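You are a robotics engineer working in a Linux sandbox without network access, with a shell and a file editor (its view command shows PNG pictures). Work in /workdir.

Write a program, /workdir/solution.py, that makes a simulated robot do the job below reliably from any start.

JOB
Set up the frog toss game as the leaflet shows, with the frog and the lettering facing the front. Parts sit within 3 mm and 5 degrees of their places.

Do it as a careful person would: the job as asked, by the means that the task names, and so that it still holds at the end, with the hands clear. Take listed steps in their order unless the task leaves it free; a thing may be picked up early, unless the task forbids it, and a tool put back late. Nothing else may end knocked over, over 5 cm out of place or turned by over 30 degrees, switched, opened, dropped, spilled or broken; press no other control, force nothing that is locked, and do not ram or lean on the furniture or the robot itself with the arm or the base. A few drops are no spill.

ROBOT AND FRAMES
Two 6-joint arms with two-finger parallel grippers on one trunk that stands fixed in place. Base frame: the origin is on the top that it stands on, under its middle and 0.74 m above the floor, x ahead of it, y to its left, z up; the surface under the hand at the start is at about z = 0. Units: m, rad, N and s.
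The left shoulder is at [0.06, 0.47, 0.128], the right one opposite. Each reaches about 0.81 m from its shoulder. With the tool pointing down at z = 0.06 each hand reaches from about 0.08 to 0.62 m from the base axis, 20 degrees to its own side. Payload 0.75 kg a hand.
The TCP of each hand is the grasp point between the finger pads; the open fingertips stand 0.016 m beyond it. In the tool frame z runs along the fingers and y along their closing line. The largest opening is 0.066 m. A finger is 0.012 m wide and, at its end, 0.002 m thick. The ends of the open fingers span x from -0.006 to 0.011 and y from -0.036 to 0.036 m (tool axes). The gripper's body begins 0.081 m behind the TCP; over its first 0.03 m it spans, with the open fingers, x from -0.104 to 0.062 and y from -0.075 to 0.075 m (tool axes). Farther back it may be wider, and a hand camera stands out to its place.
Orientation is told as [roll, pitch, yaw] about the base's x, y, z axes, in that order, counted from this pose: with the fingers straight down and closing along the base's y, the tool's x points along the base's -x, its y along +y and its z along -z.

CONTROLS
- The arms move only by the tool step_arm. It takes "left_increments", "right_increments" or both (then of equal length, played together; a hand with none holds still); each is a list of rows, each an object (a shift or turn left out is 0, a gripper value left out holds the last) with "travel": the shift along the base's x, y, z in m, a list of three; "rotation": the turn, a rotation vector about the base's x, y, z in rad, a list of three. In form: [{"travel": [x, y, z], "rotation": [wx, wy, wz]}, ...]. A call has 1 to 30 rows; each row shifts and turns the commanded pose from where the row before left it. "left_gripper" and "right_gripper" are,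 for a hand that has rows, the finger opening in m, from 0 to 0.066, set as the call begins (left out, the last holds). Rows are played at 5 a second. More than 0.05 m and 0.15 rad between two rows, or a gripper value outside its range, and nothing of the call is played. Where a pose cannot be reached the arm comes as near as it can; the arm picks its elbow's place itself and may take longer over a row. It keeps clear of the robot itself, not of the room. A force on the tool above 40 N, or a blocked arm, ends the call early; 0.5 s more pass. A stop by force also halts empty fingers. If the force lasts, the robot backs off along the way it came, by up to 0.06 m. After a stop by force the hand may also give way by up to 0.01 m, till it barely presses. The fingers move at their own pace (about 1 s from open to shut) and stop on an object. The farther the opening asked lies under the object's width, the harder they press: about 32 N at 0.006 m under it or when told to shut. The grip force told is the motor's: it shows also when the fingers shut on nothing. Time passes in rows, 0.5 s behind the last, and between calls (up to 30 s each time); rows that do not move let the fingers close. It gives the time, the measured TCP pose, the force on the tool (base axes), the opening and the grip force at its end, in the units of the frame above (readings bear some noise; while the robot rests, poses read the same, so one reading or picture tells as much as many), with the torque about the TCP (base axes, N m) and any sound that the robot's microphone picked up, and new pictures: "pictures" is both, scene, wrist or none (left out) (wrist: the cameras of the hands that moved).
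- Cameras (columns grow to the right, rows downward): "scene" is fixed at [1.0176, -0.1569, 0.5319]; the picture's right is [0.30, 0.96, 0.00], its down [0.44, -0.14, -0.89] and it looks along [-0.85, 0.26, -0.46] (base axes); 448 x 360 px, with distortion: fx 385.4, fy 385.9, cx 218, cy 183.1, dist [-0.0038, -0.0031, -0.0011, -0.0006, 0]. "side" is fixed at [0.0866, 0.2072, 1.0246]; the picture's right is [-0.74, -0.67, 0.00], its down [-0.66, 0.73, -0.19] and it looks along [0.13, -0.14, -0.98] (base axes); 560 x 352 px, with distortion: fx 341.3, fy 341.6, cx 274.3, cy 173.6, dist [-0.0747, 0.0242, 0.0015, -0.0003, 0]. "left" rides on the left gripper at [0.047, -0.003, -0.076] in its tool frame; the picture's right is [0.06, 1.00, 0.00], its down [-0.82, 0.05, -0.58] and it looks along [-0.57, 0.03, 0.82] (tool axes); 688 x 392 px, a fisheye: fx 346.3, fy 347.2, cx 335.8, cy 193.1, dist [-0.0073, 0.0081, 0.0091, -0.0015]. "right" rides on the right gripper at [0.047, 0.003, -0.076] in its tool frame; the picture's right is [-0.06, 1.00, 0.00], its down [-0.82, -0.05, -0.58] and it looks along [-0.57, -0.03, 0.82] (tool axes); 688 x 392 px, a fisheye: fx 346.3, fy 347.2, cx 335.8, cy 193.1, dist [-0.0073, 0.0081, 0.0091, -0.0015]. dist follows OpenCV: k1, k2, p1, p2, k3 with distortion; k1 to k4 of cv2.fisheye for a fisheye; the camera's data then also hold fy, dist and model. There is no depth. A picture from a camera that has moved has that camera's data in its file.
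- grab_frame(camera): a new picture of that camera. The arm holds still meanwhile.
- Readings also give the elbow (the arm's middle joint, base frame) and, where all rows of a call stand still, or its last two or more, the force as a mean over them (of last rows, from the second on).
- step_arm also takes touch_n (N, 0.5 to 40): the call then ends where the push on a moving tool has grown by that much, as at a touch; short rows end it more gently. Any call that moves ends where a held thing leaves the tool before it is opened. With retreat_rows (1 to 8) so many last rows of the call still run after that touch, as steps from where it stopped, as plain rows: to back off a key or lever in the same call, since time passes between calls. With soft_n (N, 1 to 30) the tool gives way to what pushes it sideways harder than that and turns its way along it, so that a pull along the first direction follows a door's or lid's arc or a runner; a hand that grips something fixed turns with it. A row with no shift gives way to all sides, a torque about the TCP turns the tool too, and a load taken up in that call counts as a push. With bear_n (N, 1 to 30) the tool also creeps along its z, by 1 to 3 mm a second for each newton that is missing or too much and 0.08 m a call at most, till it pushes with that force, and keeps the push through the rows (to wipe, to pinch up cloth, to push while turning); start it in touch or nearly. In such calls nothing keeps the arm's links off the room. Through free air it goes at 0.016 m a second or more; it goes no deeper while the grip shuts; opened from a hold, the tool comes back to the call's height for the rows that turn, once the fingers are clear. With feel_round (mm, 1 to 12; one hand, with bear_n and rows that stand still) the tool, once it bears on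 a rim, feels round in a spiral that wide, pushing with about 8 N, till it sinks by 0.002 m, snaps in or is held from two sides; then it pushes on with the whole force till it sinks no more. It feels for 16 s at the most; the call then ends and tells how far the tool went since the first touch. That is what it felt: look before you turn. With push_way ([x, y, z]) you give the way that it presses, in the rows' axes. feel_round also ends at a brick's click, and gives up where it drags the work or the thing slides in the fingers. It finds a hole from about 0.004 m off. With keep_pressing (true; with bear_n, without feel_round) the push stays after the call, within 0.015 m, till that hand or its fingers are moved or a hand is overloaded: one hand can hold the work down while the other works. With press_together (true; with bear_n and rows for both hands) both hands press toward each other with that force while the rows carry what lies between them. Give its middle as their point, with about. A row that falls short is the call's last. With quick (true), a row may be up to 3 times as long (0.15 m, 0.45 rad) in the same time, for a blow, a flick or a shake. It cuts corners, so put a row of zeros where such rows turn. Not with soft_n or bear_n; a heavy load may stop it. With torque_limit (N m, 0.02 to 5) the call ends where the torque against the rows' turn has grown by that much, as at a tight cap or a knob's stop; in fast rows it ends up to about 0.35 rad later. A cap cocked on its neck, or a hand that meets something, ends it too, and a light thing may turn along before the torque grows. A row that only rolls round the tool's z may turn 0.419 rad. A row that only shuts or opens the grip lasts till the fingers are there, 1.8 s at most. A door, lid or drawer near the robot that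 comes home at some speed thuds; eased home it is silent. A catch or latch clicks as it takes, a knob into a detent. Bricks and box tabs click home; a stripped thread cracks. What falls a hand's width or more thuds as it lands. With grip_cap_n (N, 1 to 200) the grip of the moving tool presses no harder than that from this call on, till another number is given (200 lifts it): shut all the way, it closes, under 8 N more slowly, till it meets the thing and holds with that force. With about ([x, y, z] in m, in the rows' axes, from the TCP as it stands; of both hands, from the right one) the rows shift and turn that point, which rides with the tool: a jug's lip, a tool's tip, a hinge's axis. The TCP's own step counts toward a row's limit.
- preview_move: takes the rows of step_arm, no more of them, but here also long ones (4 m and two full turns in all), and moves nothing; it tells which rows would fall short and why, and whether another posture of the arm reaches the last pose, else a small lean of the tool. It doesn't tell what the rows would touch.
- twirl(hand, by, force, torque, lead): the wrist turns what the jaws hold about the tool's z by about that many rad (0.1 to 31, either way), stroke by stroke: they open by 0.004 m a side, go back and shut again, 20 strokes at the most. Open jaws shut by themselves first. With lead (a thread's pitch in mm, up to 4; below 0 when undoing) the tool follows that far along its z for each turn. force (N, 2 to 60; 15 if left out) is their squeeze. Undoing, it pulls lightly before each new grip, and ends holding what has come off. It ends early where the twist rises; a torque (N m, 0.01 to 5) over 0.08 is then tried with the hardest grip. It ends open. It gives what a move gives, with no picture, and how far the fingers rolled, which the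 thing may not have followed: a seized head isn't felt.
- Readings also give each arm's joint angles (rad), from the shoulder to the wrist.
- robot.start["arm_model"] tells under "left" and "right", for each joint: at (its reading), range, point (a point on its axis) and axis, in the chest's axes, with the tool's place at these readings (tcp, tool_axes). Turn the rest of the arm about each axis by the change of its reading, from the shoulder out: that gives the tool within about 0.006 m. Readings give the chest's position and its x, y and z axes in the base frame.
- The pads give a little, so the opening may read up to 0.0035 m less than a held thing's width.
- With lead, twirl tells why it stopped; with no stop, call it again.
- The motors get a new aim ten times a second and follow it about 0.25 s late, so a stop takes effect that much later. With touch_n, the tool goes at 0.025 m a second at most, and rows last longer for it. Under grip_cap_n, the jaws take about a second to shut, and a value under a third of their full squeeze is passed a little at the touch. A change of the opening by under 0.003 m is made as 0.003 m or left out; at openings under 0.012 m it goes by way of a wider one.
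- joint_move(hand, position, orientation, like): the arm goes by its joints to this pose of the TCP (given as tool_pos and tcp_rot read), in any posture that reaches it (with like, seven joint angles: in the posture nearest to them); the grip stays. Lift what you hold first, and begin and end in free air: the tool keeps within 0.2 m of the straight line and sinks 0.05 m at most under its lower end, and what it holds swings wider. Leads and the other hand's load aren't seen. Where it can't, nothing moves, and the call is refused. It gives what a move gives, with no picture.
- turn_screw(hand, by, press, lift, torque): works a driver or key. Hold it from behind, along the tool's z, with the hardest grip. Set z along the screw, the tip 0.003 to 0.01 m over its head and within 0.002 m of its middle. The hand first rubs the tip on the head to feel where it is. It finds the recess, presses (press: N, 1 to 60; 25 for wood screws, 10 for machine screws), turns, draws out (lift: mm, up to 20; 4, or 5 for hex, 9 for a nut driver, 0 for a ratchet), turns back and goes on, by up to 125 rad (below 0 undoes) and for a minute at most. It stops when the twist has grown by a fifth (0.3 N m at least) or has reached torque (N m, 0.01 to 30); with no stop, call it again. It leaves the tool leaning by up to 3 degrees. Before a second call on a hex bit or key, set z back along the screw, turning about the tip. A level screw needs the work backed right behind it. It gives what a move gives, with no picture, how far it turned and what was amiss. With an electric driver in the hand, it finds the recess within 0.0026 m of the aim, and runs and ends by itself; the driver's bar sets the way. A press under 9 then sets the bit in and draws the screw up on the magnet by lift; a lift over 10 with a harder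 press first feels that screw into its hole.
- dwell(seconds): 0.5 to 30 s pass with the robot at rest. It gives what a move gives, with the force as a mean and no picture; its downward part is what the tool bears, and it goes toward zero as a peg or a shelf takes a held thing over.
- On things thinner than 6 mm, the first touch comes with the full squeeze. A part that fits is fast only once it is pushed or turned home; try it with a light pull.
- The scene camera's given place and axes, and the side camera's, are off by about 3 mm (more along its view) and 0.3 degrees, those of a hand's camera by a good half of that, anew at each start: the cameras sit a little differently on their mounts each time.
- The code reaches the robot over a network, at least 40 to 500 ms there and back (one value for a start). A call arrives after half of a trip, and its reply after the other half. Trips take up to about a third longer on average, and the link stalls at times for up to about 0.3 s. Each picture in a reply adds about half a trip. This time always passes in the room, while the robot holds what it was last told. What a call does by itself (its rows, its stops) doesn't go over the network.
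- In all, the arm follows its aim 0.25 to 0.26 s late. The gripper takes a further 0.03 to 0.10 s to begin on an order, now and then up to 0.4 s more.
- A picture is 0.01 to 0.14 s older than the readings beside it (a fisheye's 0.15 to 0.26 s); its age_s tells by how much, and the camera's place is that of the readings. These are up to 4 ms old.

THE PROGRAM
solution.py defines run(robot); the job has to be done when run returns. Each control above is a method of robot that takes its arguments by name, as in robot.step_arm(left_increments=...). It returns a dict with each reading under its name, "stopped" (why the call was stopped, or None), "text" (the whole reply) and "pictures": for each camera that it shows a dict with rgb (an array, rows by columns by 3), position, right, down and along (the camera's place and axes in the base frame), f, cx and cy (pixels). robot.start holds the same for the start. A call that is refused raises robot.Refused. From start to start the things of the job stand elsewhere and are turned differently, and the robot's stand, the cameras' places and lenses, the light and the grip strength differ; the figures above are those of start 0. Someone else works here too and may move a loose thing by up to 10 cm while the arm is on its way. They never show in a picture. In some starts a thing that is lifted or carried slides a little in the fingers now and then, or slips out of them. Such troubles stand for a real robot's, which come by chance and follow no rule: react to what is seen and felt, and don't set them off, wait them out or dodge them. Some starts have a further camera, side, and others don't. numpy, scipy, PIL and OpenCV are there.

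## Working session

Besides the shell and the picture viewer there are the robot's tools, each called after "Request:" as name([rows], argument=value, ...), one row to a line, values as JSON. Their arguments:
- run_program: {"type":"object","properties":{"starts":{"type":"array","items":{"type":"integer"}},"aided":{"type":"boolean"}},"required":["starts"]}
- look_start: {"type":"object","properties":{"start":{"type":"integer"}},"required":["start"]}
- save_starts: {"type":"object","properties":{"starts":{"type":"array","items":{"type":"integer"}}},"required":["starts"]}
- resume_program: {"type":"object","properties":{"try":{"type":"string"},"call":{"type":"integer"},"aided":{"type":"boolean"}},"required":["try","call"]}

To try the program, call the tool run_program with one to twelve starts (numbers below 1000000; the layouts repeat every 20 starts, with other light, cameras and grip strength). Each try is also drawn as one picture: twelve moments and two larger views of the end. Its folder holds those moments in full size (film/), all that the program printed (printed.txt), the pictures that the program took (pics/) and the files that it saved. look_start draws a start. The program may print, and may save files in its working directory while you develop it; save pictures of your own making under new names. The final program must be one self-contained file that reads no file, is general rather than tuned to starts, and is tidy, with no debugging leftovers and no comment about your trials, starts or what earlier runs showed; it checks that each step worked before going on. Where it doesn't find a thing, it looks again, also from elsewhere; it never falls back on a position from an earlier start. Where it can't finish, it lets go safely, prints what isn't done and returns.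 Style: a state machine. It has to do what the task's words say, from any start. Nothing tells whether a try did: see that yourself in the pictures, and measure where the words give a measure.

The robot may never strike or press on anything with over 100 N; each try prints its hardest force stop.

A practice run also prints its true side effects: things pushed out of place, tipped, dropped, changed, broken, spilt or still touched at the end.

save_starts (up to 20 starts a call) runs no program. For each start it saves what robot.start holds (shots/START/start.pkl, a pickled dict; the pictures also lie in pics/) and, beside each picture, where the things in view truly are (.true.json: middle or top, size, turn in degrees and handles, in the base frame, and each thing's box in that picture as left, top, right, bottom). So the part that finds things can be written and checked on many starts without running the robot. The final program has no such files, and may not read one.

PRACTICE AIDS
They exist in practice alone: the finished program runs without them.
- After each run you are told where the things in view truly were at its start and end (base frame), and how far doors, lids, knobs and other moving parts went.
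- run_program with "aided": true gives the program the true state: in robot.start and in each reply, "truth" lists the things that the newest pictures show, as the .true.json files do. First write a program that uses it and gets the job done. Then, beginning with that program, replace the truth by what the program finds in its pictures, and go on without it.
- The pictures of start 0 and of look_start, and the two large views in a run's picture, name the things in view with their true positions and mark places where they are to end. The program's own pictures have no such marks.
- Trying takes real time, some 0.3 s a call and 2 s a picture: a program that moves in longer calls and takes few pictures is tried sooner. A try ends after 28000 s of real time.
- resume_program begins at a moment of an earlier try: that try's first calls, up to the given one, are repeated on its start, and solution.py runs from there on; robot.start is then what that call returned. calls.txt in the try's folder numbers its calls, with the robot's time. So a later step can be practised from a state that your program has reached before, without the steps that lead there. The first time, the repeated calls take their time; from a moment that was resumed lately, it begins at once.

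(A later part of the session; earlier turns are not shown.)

Request:
run_program(starts=[120,121,122,123,124,125,126,127], aided=true)

```text
start 120: the program ran to its end; ended at 1064 s after 448 calls; force stops 1, the hardest at 40 N; side effects: none; picture: runs/024_start120/film.png
truly, at the start (base frame, m): game table middle [0.277, 0.105, 0.031], turned -74.0 degrees; back wall middle [0.32, 0.41, 0.083], turned 0.0 degrees; side wall middle [0.317, 0.36, 0.062], turned 0.0 degrees; side wall middle [0.317, 0.31, 0.062], turned 0.0 degrees; brass frog middle [0.451, -0.199, 0.024], turned 91.0 degrees; hoop middle [0.34, -0.277, 0.038], turned -98.0 degrees; hoop middle [0.256, -0.265, 0.038], turned -98.0 degrees; mill stand middle [0.253, -0.149, 0.037], turned 110.0 degrees; mill wheel middle [0.168, -0.209, 0.023], turned -145.0 degrees; target board middle [0.257, -0.222, 0.015], turned -98.0 degrees; frog game leaflet middle [0.604, 0.072, 0.133], turned -94.0 degrees; wall board middle [0.32, 0.36, 0.021], turned -90.0 degrees
truly, at the end (base frame, m): game table middle [0.277, 0.105, 0.031], turned -74.0 degrees; back wall middle [0.377, 0.134, 0.118], turned -74.0 degrees; side wall middle [0.31, -0.016, 0.097], turned 16.0 degrees; side wall middle [0.238, 0.225, 0.097], turned 16.0 degrees; brass frog middle [0.318, 0.117, 0.08], turned -73.0 degrees; hoop middle [0.253, 0.017, 0.077], turned -74.0 degrees; hoop middle [0.209, 0.167, 0.077], turned -74.0 degrees; mill stand middle [0.231, 0.092, 0.078], turned 106.0 degrees; mill wheel middle [0.231, 0.092, 0.098], turned -164.0 degrees; wall board middle [0.32, 0.361, 0.021], turned -90.0 degrees; target board middle [0.26, -0.217, 0.015], turned -99.0 degrees
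Trouble: the back wall slipped out of the left hand
Trouble: the first side wall slipped out of the left hand
Trouble: the second side wall slipped out of the left hand
Trouble: there is no way to take the second side wall
Trouble: stopped in row 4 (right hand): the force on the tool passed its limit at 40 N (the readings are from after the stop) (hand on the other arm); the commanded pose is now the measured one
The frog toss game is set up.
time 1064 cpu 116 calls 448 pictures 196

start 121: the program ran to its end; ended at 902 s after 400 calls; force stops 0; side effects: none; picture: runs/024_start121/film.png
truly, at the start (base frame, m): game table middle [0.329, 0.01, 0.031], turned -84.0 degrees; back wall middle [0.382, 0.314, 0.083], turned -3.0 degrees; side wall middle [0.376, 0.264, 0.062], turned -3.0 degrees; side wall middle [0.373, 0.215, 0.062], turned -3.0 degrees; brass frog middle [0.51, -0.185, 0.021], turned -149.0 degrees; hoop middle [0.44, -0.336, 0.038], turned -89.0 degrees; hoop middle [0.355, -0.337, 0.038], turned -89.0 degrees; mill stand middle [0.27, -0.197, 0.034], turned -88.0 degrees; mill wheel middle [0.259, -0.297, 0.023], turned 124.0 degrees; wall board middle [0.379, 0.264, 0.021], turned -93.0 degrees; frog game leaflet middle [0.65, 0.009, 0.133], turned -92.0 degrees; target board middle [0.349, -0.295, 0.015], turned -89.0 degrees
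truly, at the end (base frame, m): game table middle [0.33, 0.01, 0.031], turned -84.0 degrees; back wall middle [0.434, 0.021, 0.118], turned -84.0 degrees; side wall middle [0.34, -0.115, 0.097], turned 6.0 degrees; side wall middle [0.313, 0.135, 0.097], turned 6.0 degrees; brass frog middle [0.372, 0.015, 0.08], turned -84.0 degrees; hoop middle [0.29, -0.072, 0.077], turned 96.0 degrees; hoop middle [0.274, 0.083, 0.077], turned -84.0 degrees; mill stand middle [0.283, 0.005, 0.078], turned 96.0 degrees; mill wheel middle [0.282, 0.004, 0.098], turned -174.0 degrees; target board middle [0.349, -0.295, 0.015], turned -89.0 degrees; wall board middle [0.379, 0.264, 0.021], turned -93.0 degrees
Trouble: the back wall slipped out of the left hand
Trouble: the first side wall slipped out of the left hand
The frog toss game is set up.
time 902 cpu 84 calls 400 pictures 178

start 122: the program ran to its end; ended at 1323 s after 483 calls; force stops 0; side effects: none; picture: runs/024_start122/film.png
truly, at the start (base frame, m): game table middle [0.233, 0.064, 0.031], turned 2.0 degrees; back wall middle [0.276, 0.355, 0.083], turned 3.0 degrees; side wall middle [0.276, 0.305, 0.062], turned 3.0 degrees; side wall middle [0.278, 0.255, 0.062], turned 3.0 degrees; brass frog middle [0.348, -0.093, 0.022], turned -1.0 degrees; hoop middle [0.327, -0.278, 0.038], turned -80.0 degrees; hoop middle [0.244, -0.292, 0.038], turned -80.0 degrees; mill stand middle [0.226, -0.101, 0.02], turned 161.0 degrees; mill wheel middle [0.143, -0.266, 0.023], turned 133.0 degrees; target board middle [0.231, -0.251, 0.015], turned -80.0 degrees; frog game leaflet middle [0.559, 0.141, 0.133], turned -93.0 degrees; wall board middle [0.279, 0.306, 0.021], turned -87.0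 degrees
truly, at the end (base frame, m): game table middle [0.233, 0.064, 0.031], turned 2.0 degrees; back wall middle [0.228, 0.169, 0.118], turned 2.0 degrees; side wall middle [0.107, 0.056, 0.097], turned 92.0 degrees; side wall middle [0.359, 0.066, 0.097], turned 92.0 degrees; brass frog middle [0.231, 0.107, 0.08], turned 2.0 degrees; hoop middle [0.157, 0.013, 0.077], turned -177.0 degrees; hoop middle [0.312, 0.019, 0.077], turned 2.0 degrees; mill stand middle [0.235, 0.016, 0.078], turned 2.0 degrees; mill wheel middle [0.236, 0.016, 0.098], turned 92.0 degrees; wall board middle [0.279, 0.306, 0.021], turned -87.0 degrees; target board middle [0.231, -0.251, 0.015], turned -80.0 degrees
Trouble: the frog slipped out of the right hand
Trouble: the mill stand slipped out of the right hand
Trouble: the mill wheel was not found
Trouble: the back wall slipped out of the left hand
Trouble: the first side wall slipped out of the left hand
Trouble: the first side wall is not seen in the hand
Trouble: the second side wall slipped out of the left hand
The frog toss game is set up.
time 1323 cpu 250 calls 483 pictures 219

start 123: the program ran to its end; ended at 1159 s after 510 calls; force stops 0; side effects: none; picture: runs/024_start123/film.png
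truly, at the start (base frame, m): game table middle [0.33, 0.042, 0.031], turned -91.0 degrees; back wall middle [0.372, 0.363, 0.083], turned -6.0 degrees; side wall middle [0.364, 0.314, 0.062], turned -6.0 degrees; side wall middle [0.359, 0.264, 0.062], turned -6.0 degrees; brass frog middle [0.421, -0.144, 0.036], turned 175.0 degrees; hoop middle [0.411, -0.282, 0.038], turned -95.0 degrees; hoop middle [0.326, -0.275, 0.038], turned -95.0 degrees; mill stand middle [0.328, -0.189, 0.041], turned -95.0 degrees; mill wheel middle [0.235, -0.224, 0.023], turned 157.0 degrees; target board middle [0.325, -0.231, 0.015], turned -95.0 degrees; wall board middle [0.367, 0.314, 0.021], turned -96.0 degrees; frog game leaflet middle [0.659, 0.071, 0.133], turned -87.0 degrees
truly, at the end (base frame, m): game table middle [0.33, 0.042, 0.031], turned -91.0 degrees; back wall middle [0.434, 0.041, 0.118], turned -91.0 degrees; side wall middle [0.326, -0.084, 0.097], turned -1.0 degrees; side wall middle [0.328, 0.169, 0.097], turned -1.0 degrees; brass frog middle [0.373, 0.042, 0.08], turned -91.0 degrees; hoop middle [0.281, -0.035, 0.077], turned -91.0 degrees; hoop middle [0.283, 0.12, 0.077], turned -91.0 degrees; mill stand middle [0.282, 0.043, 0.078], turned 89.0 degrees; mill wheel middle [0.282, 0.044, 0.098], turned -1.0 degrees; wall board middle [0.367, 0.314, 0.021], turned -96.0 degrees; target board middle [0.324, -0.232, 0.015], turned -95.0 degrees
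Trouble: the frog slipped out of the right hand
Trouble: the back wall slipped out of the left hand
Trouble: the first side wall slipped out of the left hand
Trouble: the second side wall slipped out of the left hand
The frog toss game is set up.
time 1158 cpu 122 calls 510 pictures 203

start 124: the program ran to its end; ended at 1371 s after 610 calls; force stops 0; side effects: none; picture: runs/024_start124/film.png
truly, at the start (base frame, m): game table middle [0.34, 0.013, 0.031], turned 93.0 degrees; back wall middle [0.37, 0.31, 0.083], turned 0.0 degrees; side wall middle [0.367, 0.26, 0.062], turned 0.0 degrees; side wall middle [0.367, 0.21, 0.062], turned 0.0 degrees; brass frog middle [0.532, -0.252, 0.021], turned 139.0 degrees; hoop middle [0.443, -0.326, 0.038], turned -89.0 degrees; hoop middle [0.358, -0.328, 0.038], turned -89.0 degrees; mill stand middle [0.376, -0.16, 0.02], turned -177.0 degrees; mill wheel middle [0.263, -0.287, 0.023], turned 118.0 degrees; target board middle [0.353, -0.285, 0.015], turned -89.0 degrees; wall board middle [0.37, 0.26, 0.021], turned -90.0 degrees; frog game leaflet middle [0.658, 0.015, 0.133], turned -87.0 degrees
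truly, at the end (base frame, m): game table middle [0.34, 0.013, 0.031], turned 93.0 degrees; back wall middle [0.236, 0.007, 0.118], turned 93.0 degrees; side wall middle [0.349, -0.113, 0.097], turned -177.0 degrees; side wall middle [0.336, 0.139, 0.097], turned -177.0 degrees; brass frog middle [0.297, 0.011, 0.08], turned 93.0 degrees; hoop middle [0.392, -0.063, 0.077], turned -86.0 degrees; hoop middle [0.383, 0.093, 0.077], turned -87.0 degrees; mill stand middle [0.388, 0.016, 0.078], turned -87.0 degrees; mill wheel middle [0.388, 0.016, 0.098], turned 3.0 degrees; target board middle [0.352, -0.285, 0.015], turned -89.0 degrees; wall board middle [0.37, 0.26, 0.021], turned -90.0 degrees
Trouble: the frog slipped out of the right hand
Trouble: the second hoop slipped out of the right hand
Trouble: there is no way to take the second hoop
Trouble: the back wall slipped out of the left hand
Trouble: the first side wall slipped out of the left hand
Trouble: there is no way to take the first side wall
Trouble: the first side wall did not go in
The frog toss game is set up.
time 1370 cpu 206 calls 610 pictures 262

start 125: the program ran to its end; ended at 1092 s after 496 calls; force stops 0; side effects: none; picture: runs/024_start125/film.png
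truly, at the start (base frame, m): game table middle [0.358, 0.109, 0.031], turned -89.0 degrees; back wall middle [0.37, 0.411, 0.083], turned 5.0 degrees; side wall middle [0.372, 0.361, 0.062], turned 5.0 degrees; side wall middle [0.377, 0.311, 0.062], turned 5.0 degrees; brass frog middle [0.508, -0.093, 0.021], turned -152.0 degrees; hoop middle [0.455, -0.263, 0.038], turned -94.0 degrees; hoop middle [0.37, -0.257, 0.038], turned -94.0 degrees; mill stand middle [0.371, -0.171, 0.041], turned -94.0 degrees; mill wheel middle [0.278, -0.207, 0.023], turned 161.0 degrees; target board middle [0.368, -0.213, 0.015], turned -94.0 degrees; wall board middle [0.375, 0.361, 0.021], turned -85.0 degrees; frog game leaflet middle [0.665, 0.11, 0.133], turned -93.0 degrees
truly, at the end (base frame, m): game table middle [0.358, 0.109, 0.031], turned -89.0 degrees; back wall middle [0.462, 0.111, 0.118], turned -89.0 degrees; side wall middle [0.358, -0.018, 0.097], turned 1.0 degrees; side wall middle [0.352, 0.235, 0.097], turned 2.0 degrees; brass frog middle [0.401, 0.11, 0.08], turned -89.0 degrees; hoop middle [0.312, 0.03, 0.077], turned -88.0 degrees; hoop middle [0.308, 0.185, 0.077], turned -89.0 degrees; mill stand middle [0.311, 0.108, 0.078], turned -89.0 degrees; mill wheel middle [0.31, 0.109, 0.098], turned 2.0 degrees; wall board middle [0.375, 0.361, 0.021], turned -85.0 degrees; target board middle [0.367, -0.214, 0.015], turned -95.0 degrees
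Trouble: the frog slipped out of the right hand
Trouble: the back wall slipped out of the left hand
Trouble: the first side wall slipped out of the left hand
Trouble: the second side wall slipped out of the left hand
Trouble: the second side wall is no longer where it was
Trouble: the second side wall is no longer where it was
The frog toss game is set up.
time 1092 cpu 137 calls 496 pictures 219

start 126: the program ran to its end; ended at 1492 s after 520 calls; force stops 0; side effects: none; picture: runs/024_start126/film.png
truly, at the start (base frame, m): game table middle [0.249, 0.065, 0.031], turned -3.0 degrees; back wall middle [0.28, 0.36, 0.083], turned 6.0 degrees; side wall middle [0.282, 0.31, 0.062], turned 6.0 degrees; side wall middle [0.287, 0.26, 0.062], turned 6.0 degrees; brass frog middle [0.329, -0.198, 0.047], turned -86.0 degrees; hoop middle [0.338, -0.283, 0.038], turned -86.0 degrees; hoop middle [0.253, -0.289, 0.038], turned -86.0 degrees; mill stand middle [0.166, -0.135, 0.034], turned -80.0 degrees; mill wheel middle [0.155, -0.254, 0.023], turned -128.0 degrees; target board middle [0.245, -0.247, 0.015], turned -86.0 degrees; frog game leaflet middle [0.559, 0.08, 0.133], turned -87.0 degrees; wall board middle [0.285, 0.31, 0.021], turned -84.0 degrees
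truly, at the end (base frame, m): game table middle [0.249, 0.065, 0.031], turned -3.0 degrees; back wall middle [0.255, 0.169, 0.118], turned -3.0 degrees; side wall middle [0.123, 0.068, 0.097], turned 87.0 degrees; side wall middle [0.375, 0.054, 0.097], turned 87.0 degrees; brass frog middle [0.252, 0.107, 0.08], turned -4.0 degrees; hoop middle [0.324, 0.012, 0.077], turned -2.0 degrees; hoop middle [0.169, 0.021, 0.077], turned 177.0 degrees; mill stand middle [0.247, 0.017, 0.078], turned 177.0 degrees; mill wheel middle [0.247, 0.017, 0.098], turned 87.0 degrees; wall board middle [0.285, 0.311, 0.021], turned -84.0 degrees; target board middle [0.243, -0.248, 0.015], turned -85.0 degrees
Trouble: the frog slipped out of the right hand
Trouble: the first hoop slipped out of the right hand
Trouble: the first hoop slipped out of the right hand
Trouble: the first hoop slipped out of the left hand
Trouble: the back wall slipped out of the left hand
Trouble: the back wall slipped out of the left hand
Trouble: the first side wall slipped out of the left hand
Trouble: the second side wall slipped out of the left hand
Trouble: the fingers did not close on the second side wall as they should
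Trouble: the second side wall is no longer where it was
Trouble: the second side wall is no longer where it was
The frog toss game is set up.
time 1492 cpu 199 calls 520 pictures 225

start 127: the program ran to its end; ended at 1466 s after 446 calls; force stops 1, the hardest at 47 N; side effects: none; picture: runs/024_start127/film.png
truly, at the start (base frame, m): game table middle [0.32, 0.088, 0.031], turned 173.0 degrees; back wall middle [0.366, 0.395, 0.083], turned 12.0 degrees; side wall middle [0.374, 0.346, 0.062], turned 12.0 degrees; side wall middle [0.384, 0.297, 0.062], turned 12.0 degrees; brass frog middle [0.471, -0.073, 0.021], turned 82.0 degrees; hoop middle [0.42, -0.244, 0.038], turned -96.0 degrees; hoop middle [0.336, -0.235, 0.038], turned -96.0 degrees; mill stand middle [0.331, -0.123, 0.036], turned -88.0 degrees; mill wheel middle [0.246, -0.182, 0.023], turned 129.0 degrees; target board middle [0.335, -0.191, 0.015], turned -96.0 degrees; wall board middle [0.377, 0.346, 0.021], turned -78.0 degrees; frog game leaflet middle [0.656, 0.051, 0.133], turned -91.0 degrees
truly, at the end (base frame, m): game table middle [0.316, 0.045, 0.031], turned 173.0 degrees; back wall middle [0.429, 0.365, 0.009], turned -8.0 degrees; side wall middle [0.401, 0.231, 0.062], turned -8.0 degrees; side wall middle [0.394, 0.183, 0.062], turned -8.0 degrees; brass frog middle [0.311, 0.002, 0.08], turned 173.0 degrees; hoop middle [0.399, 0.084, 0.077], turned -7.0 degrees; hoop middle [0.245, 0.102, 0.077], turned -7.0 degrees; mill stand middle [0.321, 0.093, 0.078], turned 173.0 degrees; mill wheel middle [0.322, 0.092, 0.098], turned 83.0 degrees; wall board middle [0.404, 0.232, 0.021], turned -98.0 degrees; target board middle [0.335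, -0.193, 0.015], turned -96.0 degrees
Trouble: the frog slipped out of the right hand
Trouble: stopped in row 4 (left hand): the held thing left the tool; the commanded pose is now the measured one
Trouble: the back wall slipped out of the left hand
Trouble: there is no way to take the back wall
Trouble: stopped in row 8 (left hand): the force on the tool passed its limit at 47 N (the readings are from after the stop); the commanded pose is now the measured one
Trouble: left hand out of reach, approached as far as the arm can: row 5 (row 5: the arm would meet the robot's body; short by 0.004 m and 0.0 rad)
Trouble: the back wall is no longer where it was
Trouble: the back wall is no longer where it was
Trouble: the back wall is no longer where it was
Not done: back wall, first side wall, second side wall
time 1466 cpu 214 calls 446 pictures 200
```

```bash
cd /workdir; n=$(grep -n "DROP back" runs/024_start127/notes.txt | head -1 | cut -d: -f1); tail -n +$((n-8)) runs/024_start127/notes.txt | grep -v "STATE recover\|STATE find\|lettering" | sed 's/back wall/B/' | cut -c1-175 | head -48
```

```text
 621 c248 p119 choice left 0.009 0.029 1.04 [0.0 0.0 105.0] [-0.3 0.0 -1.0]
 627 c250 p120 refit B 0.925 [ 71 114  86] [ 82 123  88] [-0.8 -0.4 -1.7 -0.6 1.3 -0.4]
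 634 c256 p120 closed B 0.009 0.0084 [-0.8 -0.6 -0.8 -1.1 6.9 -1.9]
 637 c258 p121 refit B 0.822 [74] [90] [-1.9 -0.6 1.7 -6.6 23.9 2.3]
 637 c258 p121 STATE carry B
 637 c258 p121 placing 0.647
 644 c260 p121 DROP B [383.7 398.2 198.5]
 647 c262 p121 TROUBLE the B slipped out of the left hand
 666 c267 p124 search B 0.853 [167 202 176] [370.9 490.4 8.4] [0.0 10.0 -0.9]
 676 c269 p126 refit B 0.804 [134 141] [174 168] [0.5 -1.9 -1.2 25.1 1.5 -3.0]
 676 c269 p126 STATE pick B
 676 c269 p126 TROUBLE there is no way to take the B
 683 c271 p128 refit B 0.786 [130 135] [166 171] [-0.1 -0.1 -0.0 -1.3 0.3 0.5]
 683 c271 p128 STATE pick B
 683 c271 p128 STATE shove B
 683 c271 p128 shove left [387.3 582.6 16.2] [0.0 -0.7 -0.7] [-7.8 -59.5 0.0]
 713 c278 p130 refit B 0.777 [147 139] [184 184] [9.7 5.4 0.4 -4.0 0.5 -84.3]
 713 c278 p130 STATE pick B
 713 c278 p130 STATE shove B
 713 c278 p130 shove left [384.3 537.0 19.2] [0.3 -0.1 -1.0] [-0.0 -60.0 0.0]
 739 c285 p132 refit B 0.918 [141 117] [156 125] [27.1 13.6 -0.3 0.6 -2.9 -213.4]
 739 c285 p132 STATE pick B
 739 c285 p132 STATE shove B
 739 c285 p132 shove left [402.3 502.0 19.3] [-0.2 -0.1 -1.0] [-15.5 -58.0 0.0]
 772 c293 p135 search B 0.934 [174 121  89] [416.2 395.0 8.4] [0.0 10.0 -0.6]
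 781 c295 p137 refit B 0.876 [ 77 100] [ 84 118] [-0.1 0.2 0.8 1.1 -4.2 0.8]
 781 c295 p137 STATE pick B
 781 c295 p137 STATE shove B
 781 c295 p137 shove left [548.1 431.8 23.2] [-0.1 -0.2 -1.0] [-0.0 -60.0 0.0]
 814 c303 p140 search B 0.96 [ 90 101] [413.5 395.8 7.9] [0.0 -10.0 -0.6]
 823 c305 p142 refit B 0.935 [ 54 132] [ 63 136] [0.3 0.1 0.9 3.2 -0.4 1.6]
 823 c305 p142 STATE pick B
 823 c305 p142 STATE shove B
 823 c305 p142 shove left [555.2 421.9 18.8] [-0.2 0.1 -1.0] [-15.5 -58.0 0.0]
 853 c313 p145 search B 0.936 [ 96 113  98] [408.1 405.4 8.9] [0.2 -10.0 -0.6]
 864 c315 p147 refit B 0.93 [137 103] [140 118] [-0.1 0.0 -0.7 1.2 2.9 1.0]
 864 c315 p147 STATE pick B
 864 c315 p147 STATE shove B
 864 c315 p147 shove left [369.7 497.8 19.6] [0.0 -0.1 -1.0] [-7.8 -59.5 0.0]
 902 c325 p150 search B 0.728 [125 107 135] [412.1 384.0 13.8] [-0.2 -10.0 -0.8]
 912 c327 p152 refit B 0.848 [ 69 126] [ 70 160] [-0.5 0.7 -5.4 15.3 -26.7 -16.7]
 912 c327 p152 STATE pick B
 912 c327 p152 STATE shove B
 912 c327 p152 shove left [552.2 337.9 26.7] [-0.3 0.1 -0.9] [-52.0 30.0 0.0]
 946 c335 p154 refit B 0.914 [111 122] [114 141] [-7.5 -18.1 -0.6 -2.4 1.9 2.1]
 946 c335 p154 search B 0.913 [109 122] [363.6 390.3 8.3] [0.0 -10.0 -0.7]
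 946 c335 p154 refit B 0.914 [113 122] [116 141] [-0.3 0.1 0.4 -1.0 -0.3 -0.4]
 946 c335 p154 STATE pick B
```

View /workdir/runs/024_start127/film.png

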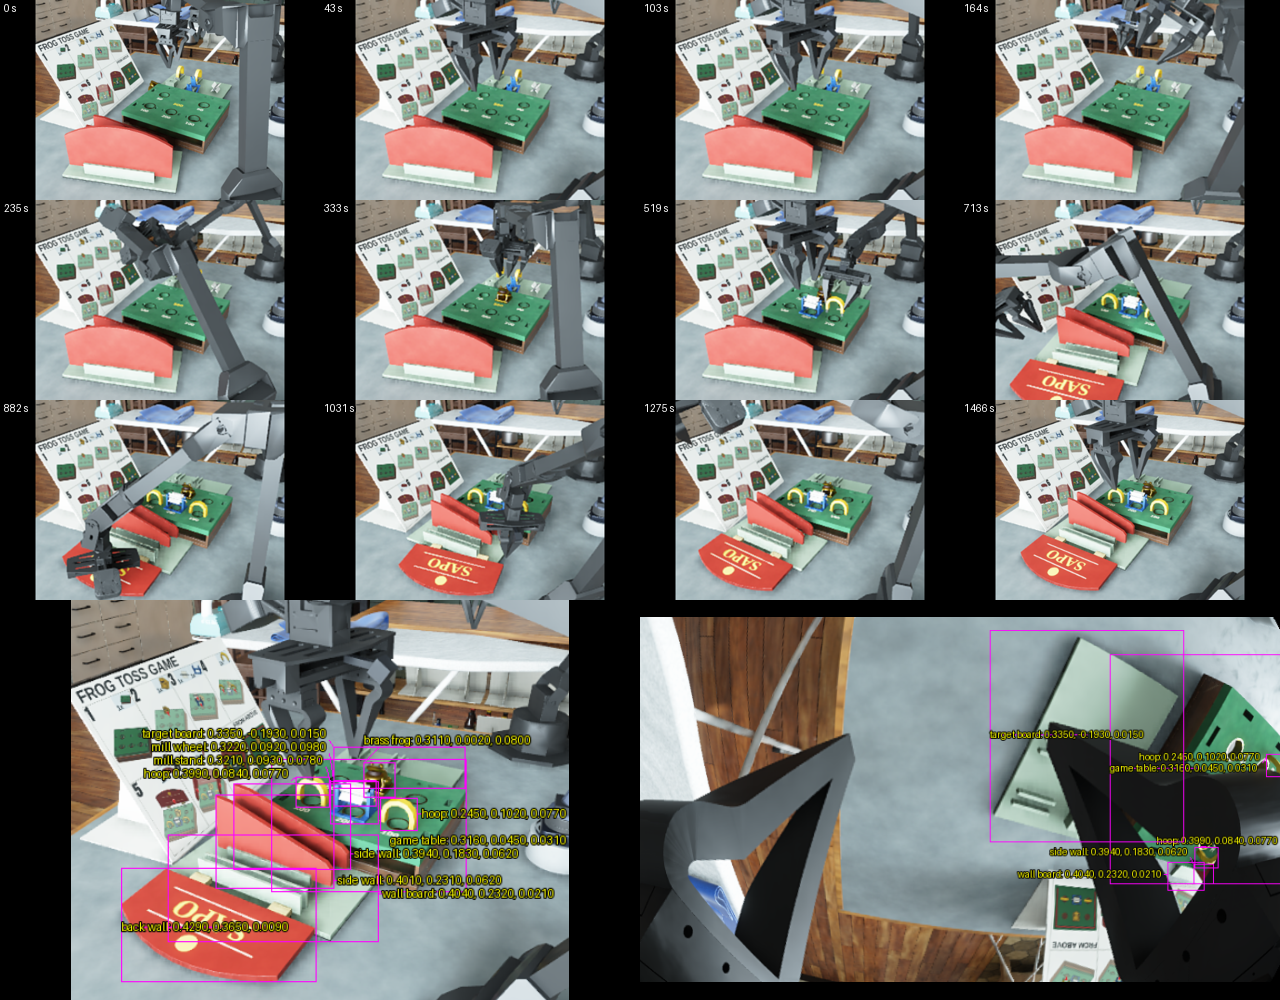

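```bash
cd /workdir && wc -l src/*.py && cat build.sh && ls
```

```text
   155 src/arm.py
   182 src/body.py
    50 src/cam.py
   219 src/fit.py
   162 src/hands.py
   223 src/job.py
   167 src/kin.py
   120 src/parts.py
   198 src/plan.py
   155 src/rig.py
   186 src/room.py
   305 src/scout.py
   118 src/search.py
   160 src/shapes.py
   115 src/survey.py
    66 src/x_base.py
    85 src/x_collect.py
    79 src/x_dev.py
    37 src/x_drop.py
    33 src/x_resume.py
  2815 total
#!/bin/bash
# usage: build.sh extra modules...   (no extra modules: the plain program, without the note lines)
cd /workdir/src
out=""
for m in kin cam body fit shapes search arm room rig survey parts plan scout hands job "$@"; do out="$out $m.py"; done
if [ $# -eq 0 ]; then cat $out | grep -v 'rig\.note(' > ../solution.py; else cat $out > ../solution.py; fi
python -c "import ast;ast.parse(open('/workdir/solution.py').read())"
a1.py
a2.py
a3.py
a4.py
build.sh
c1.py
c2.py
c3.py
d1.py
d2.py
d3.py
d4.py
d5.py
d6.py
d7.py
dbg.py
dg.py
dropsim.py
e1.py
e2.py
e3.py
e4.py
e5.py
e6.py
e7.py
ed.py
l1.py
lg.py
m2.py
m3.py
m4.py
m_board.py
m_finger.py
m_frog.py
m_hoop.py
m_stand.py
m_wall.py
m_wheel.py
mkresume.py
mont.py
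mt.py
nolog.py
o1.py
off.py
p1.py
pics
r1.py
runs
s1.py
s2.py
s3.py
shots
show.py
solution.py
src
start0
t1.py
t10.py
t2.py
t3.py
t4.py
t5.py
t6.py
t7.py
t8.py
t9.py
t_table.py
v
w1.py
x1.py
x2.py
x3.py
x4.py
x5.py
x6.py
x7.py
xb.py
```

```bash
cd /workdir && cat src/job.py
```

```text
# ---------------------------------------------------------------- the job, as a state machine

class Job:
    """Each state is a method that returns the next one; any trouble leads to recover."""

    PATIENCE = 20
    AWKWARD = 6

    def __init__(self, robot):
        self.parts = parts_in_order()
        self.table, holders = Thing("game table", TABLE), holders_of(self.parts)
        self.rig = Rig(robot, [self.table, Thing("leaflet", LEAFLET), *holders, *self.parts])
        self.scout = Scout(self.rig, self.parts, holders)
        self.planner = Planner(self.rig.room)
        self.hands = Hands(self.rig, self.scout)
        self.part, self.views, self.twin, self.opening = None, [], None, None
        self.stage, self.trouble, self.inspected = self.calibrate, None, False
        self.troubles = self.picks = self.misses = self.inspections = 0

    def run(self):
        state = self.calibrate
        while state:
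            self.rig.note("STATE", state.__name__, self.part and self.part.name)
            try:
                state = state()
            except Exception as trouble:
                print("Trouble:", trouble)
                self.rig.note("TROUBLE", trouble)
                self.trouble, state = trouble, self.recover

    @property
    def arm(self):
        """The arm that holds the part in work, if any does."""
        return self.rig.holder(self.part)

    def in_place(self, part):
        """Whether a part sits in one of the places that are free for it, which it then keeps."""
        for place in self.free_places(part):
            if part.sits_in(self.table.T @ place):
                part.place, part.seated = place, True
        return part.seated

    def free_places(self, part):
        return [place for place in part.places if not any(other.seated and other.place is place for other in self.parts)]

    def can_place(self):
        """Whether the hand that holds the part should put it in; notes which way round, and how wide to open."""
        arm = self.arm
        cost, twin, self.opening = (a[0] for a in self.planner.placing(arm, self.part, arm.grasp[None], np.array([arm.width])))
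        self.twin = self.part.twins[twin]
        self.rig.note("placing", cost)
        return cost < self.AWKWARD + self.picks and self.misses < 2

    def calibrate(self):
        self.views = Calibration(self.rig).run()
        return self.survey

    def survey(self):
        self.stage = self.survey
        self.scout.survey(self.views)
        return self.choose

    def choose(self):
        """Turn to the first step that isn't done; of two like parts the first goes to the farther place."""
        self.part = part = next((part for part in self.parts if not part.seated), None)
        self.stage, self.troubles, self.picks = self.find, 0, 0
        if part is None:
            return self.finish if self.inspected else self.inspect
        if self.inspections > 3:
            return self.give_up
        start = part.last_seen if part.T is None else part.centre
        part.place = max(self.free_places(part), key=lambda place: norm(apply(self.table.T, place[:3, 3]) - start))
        return self.find

    def find(self):
        self.views = self.scout.find(self.part)
        if self.arm:
            return self.carry if self.can_place() else self.pick
        return self.choose if self.in_place(self.part) else self.pick

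    def pick(self):
        """Take the part from where it lies, or from the hand that offers it."""
        part = self.part
        self.picks, self.inspected = self.picks + 1, False
        if self.picks > self.PATIENCE:
            return self.give_up
        if self.picks > 1 and not self.arm:
            self.planner.improvise(part)
        for choice in self.planner.picks(part, self.scout.free_arms(part.centre)):
            self.rig.note("choice", choice.arm.side, choice.width, choice.opening, choice.cost, 1000 * apply(choice.grasp, BITE), choice.grasp[:3, 2])
            try:
                view = self.hands.reach_for(part, choice)
                break
            except NoWay:
                continue
        else:
            if self.picks > 2 and not self.arm:
                return self.shove
            raise Trouble(f"there is no way to take the {part.name}")
        # Should this grasp fail, others are tried before it is again.
        part.costs[norm(apply(part.grasps, BITE) - apply(choice.grasp, BITE)) < 0.001] += 0.2
        part.costs[np.abs(part.grasps - choice.grasp).max((1, 2)) < 1e-6] += 0.5
        if not self.scout.refit(part, [view] + self.views, spread(0.004, 0.1), 0.62 - 0.006 * self.troubles):
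            raise Trouble(f"the {part.name} is no longer where it was")
        handed_over = self.arm is not None
        self.hands.take(part, choice)
        self.misses = 0
        if self.scout.refit(part, [self.rig.look(self.arm)], share=0.55):
            return self.carry
        if not handed_over:
            self.hands.clear(self.arm, part.body.radius)
        return self.offer

    def shove(self):
        """Push a part that can't be taken where it lies out into the open."""
        way = self.planner.shove(self.part)
        if way is None:
            raise Trouble(f"there is no way to get at the {self.part.name}")
        self.rig.note("shove", way[0].side, 1000 * way[1][:3, 3], way[1][:3, 2], 1000 * way[2])
        self.hands.shove(*way)
        self.part.T, self.part.untouched = moved(self.part.T, 0.8 * way[2]), False
        return self.find

    def carry(self):
        if not self.can_place():
            return self.offer
        arm, part = self.arm, self.part
        above = moved(self.table.T @ pose(part.lead_in) @ part.place @ self.twin, (part.depth + 0.02) * UP)
        self.misses += 1
        self.rig.go(arm, arm.solve(above @ arm.grasp))
        return self.insert

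    def offer(self):
        """Hold the part out for the other hand to look at, and to take if need be."""
        arm, part, planner = self.arm, self.part, self.planner
        giver, other = Choice(arm, arm.grasp, arm.width, arm.width), self.rig.room.other(arm)
        meeting = (planner.meeting(part, giver, planner.takers(other, part), 0.3 * (self.troubles > 1))
                   or planner.meeting(part, giver, planner.takers(other, part, False), 0.3 * (self.troubles > 1)))
        posture = meeting[0] if meeting else planner.showing(part, giver)
        if posture is None:
            raise Trouble(f"there is no room to hold out the {part.name}")
        self.rig.go(arm, posture)
        return self.find

    def insert(self):
        self.hands.watch(self.arm, self.table.T @ self.part.place @ self.twin, 0.4 * (self.troubles > 0))
        self.hands.insert(self.arm, self.twin)
        return self.release

    def release(self):
        """Let go and check the step; in doubt, look at the part more closely."""
        arm, part = self.arm, self.part
        self.hands.release(arm, self.opening)
        seen = self.scout.refit(part, self.hands.both_views(arm), spread(0.002, 0.03))
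        self.rig.note("placed", part.name, 1000 * twist(part.T, self.table.T @ part.place @ self.twin))
        return self.choose if seen and self.in_place(part) else self.find

    def set_down(self):
        tool = self.planner.resting_place(self.arm)
        if tool is None:
            raise Trouble(f"there is no room to set down the {self.part.name}")
        self.hands.set_down(self.arm, tool)
        return self.find

    def inspect(self):
        """Look over the finished game; a part that isn't seen in its place is taken up again."""
        self.stage = self.inspect
        points = np.vstack([apply(part.T, part.points[::8]) for part in self.parts])
        front = -self.table.T[:3, 1]
        views = self.scout.anchor(self.scout.look_round(points, 0.25, 3, lambda toward: 2 * np.minimum(toward[:, 2], 0.75) + 0.5 * toward @ front, self.parts))
        for part in self.parts:
            part.seated = False
            if self.scout.refit(part, best_views(views, apply(part.T, part.points), 3, [part.name]) or views, spread(0.002, 0.03), 0.52):
                self.in_place(part)
        self.inspected, self.inspections = True, self.inspections + 1
        return self.choose

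    def find_table(self):
        self.scout.find_table()
        return self.carry if self.arm else self.stage

    def recover(self):
        """Draw the hands clear, then look again at what the trouble concerned."""
        self.troubles += 1
        if self.troubles > self.PATIENCE:
            return self.give_up
        lost = self.part is not None and self.part.T is None
        for arm in sorted(self.rig.arms, key=lambda arm: arm.load is not None):
            if self.rig.room.gap(arm, arm.goal)[0] < 0.02 or lost and not arm.aim_known:
                self.hands.clear(arm, 0.07 if lost else 0.04)
        if isinstance(self.trouble, TableMoved):
            return self.find_table
        if self.arm:
            return self.set_down if self.troubles % 5 == 0 else self.offer
        return self.stage

    def give_up(self):
        """Lay down what is held, and say what is left to do."""
        for step in (self.set_down, lambda: self.hands.release(self.arm, WIDE)):
            try:
                if self.arm:
                    step()
            except (Trouble, self.rig.robot.Refused) as trouble:
                print("Trouble:", trouble)
        print("Not done:", ", ".join(part.name for part in self.parts if not part.seated) or "the last look over the game")
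        return self.withdraw

    def finish(self):
        print("The frog toss game is set up.")
        return self.withdraw

    def withdraw(self):
        for arm in self.rig.arms:
            try:
                self.rig.park(arm)
            except (Trouble, self.rig.robot.Refused) as trouble:
                print("Trouble:", trouble)


def run(robot):
    Job(robot).run()
```

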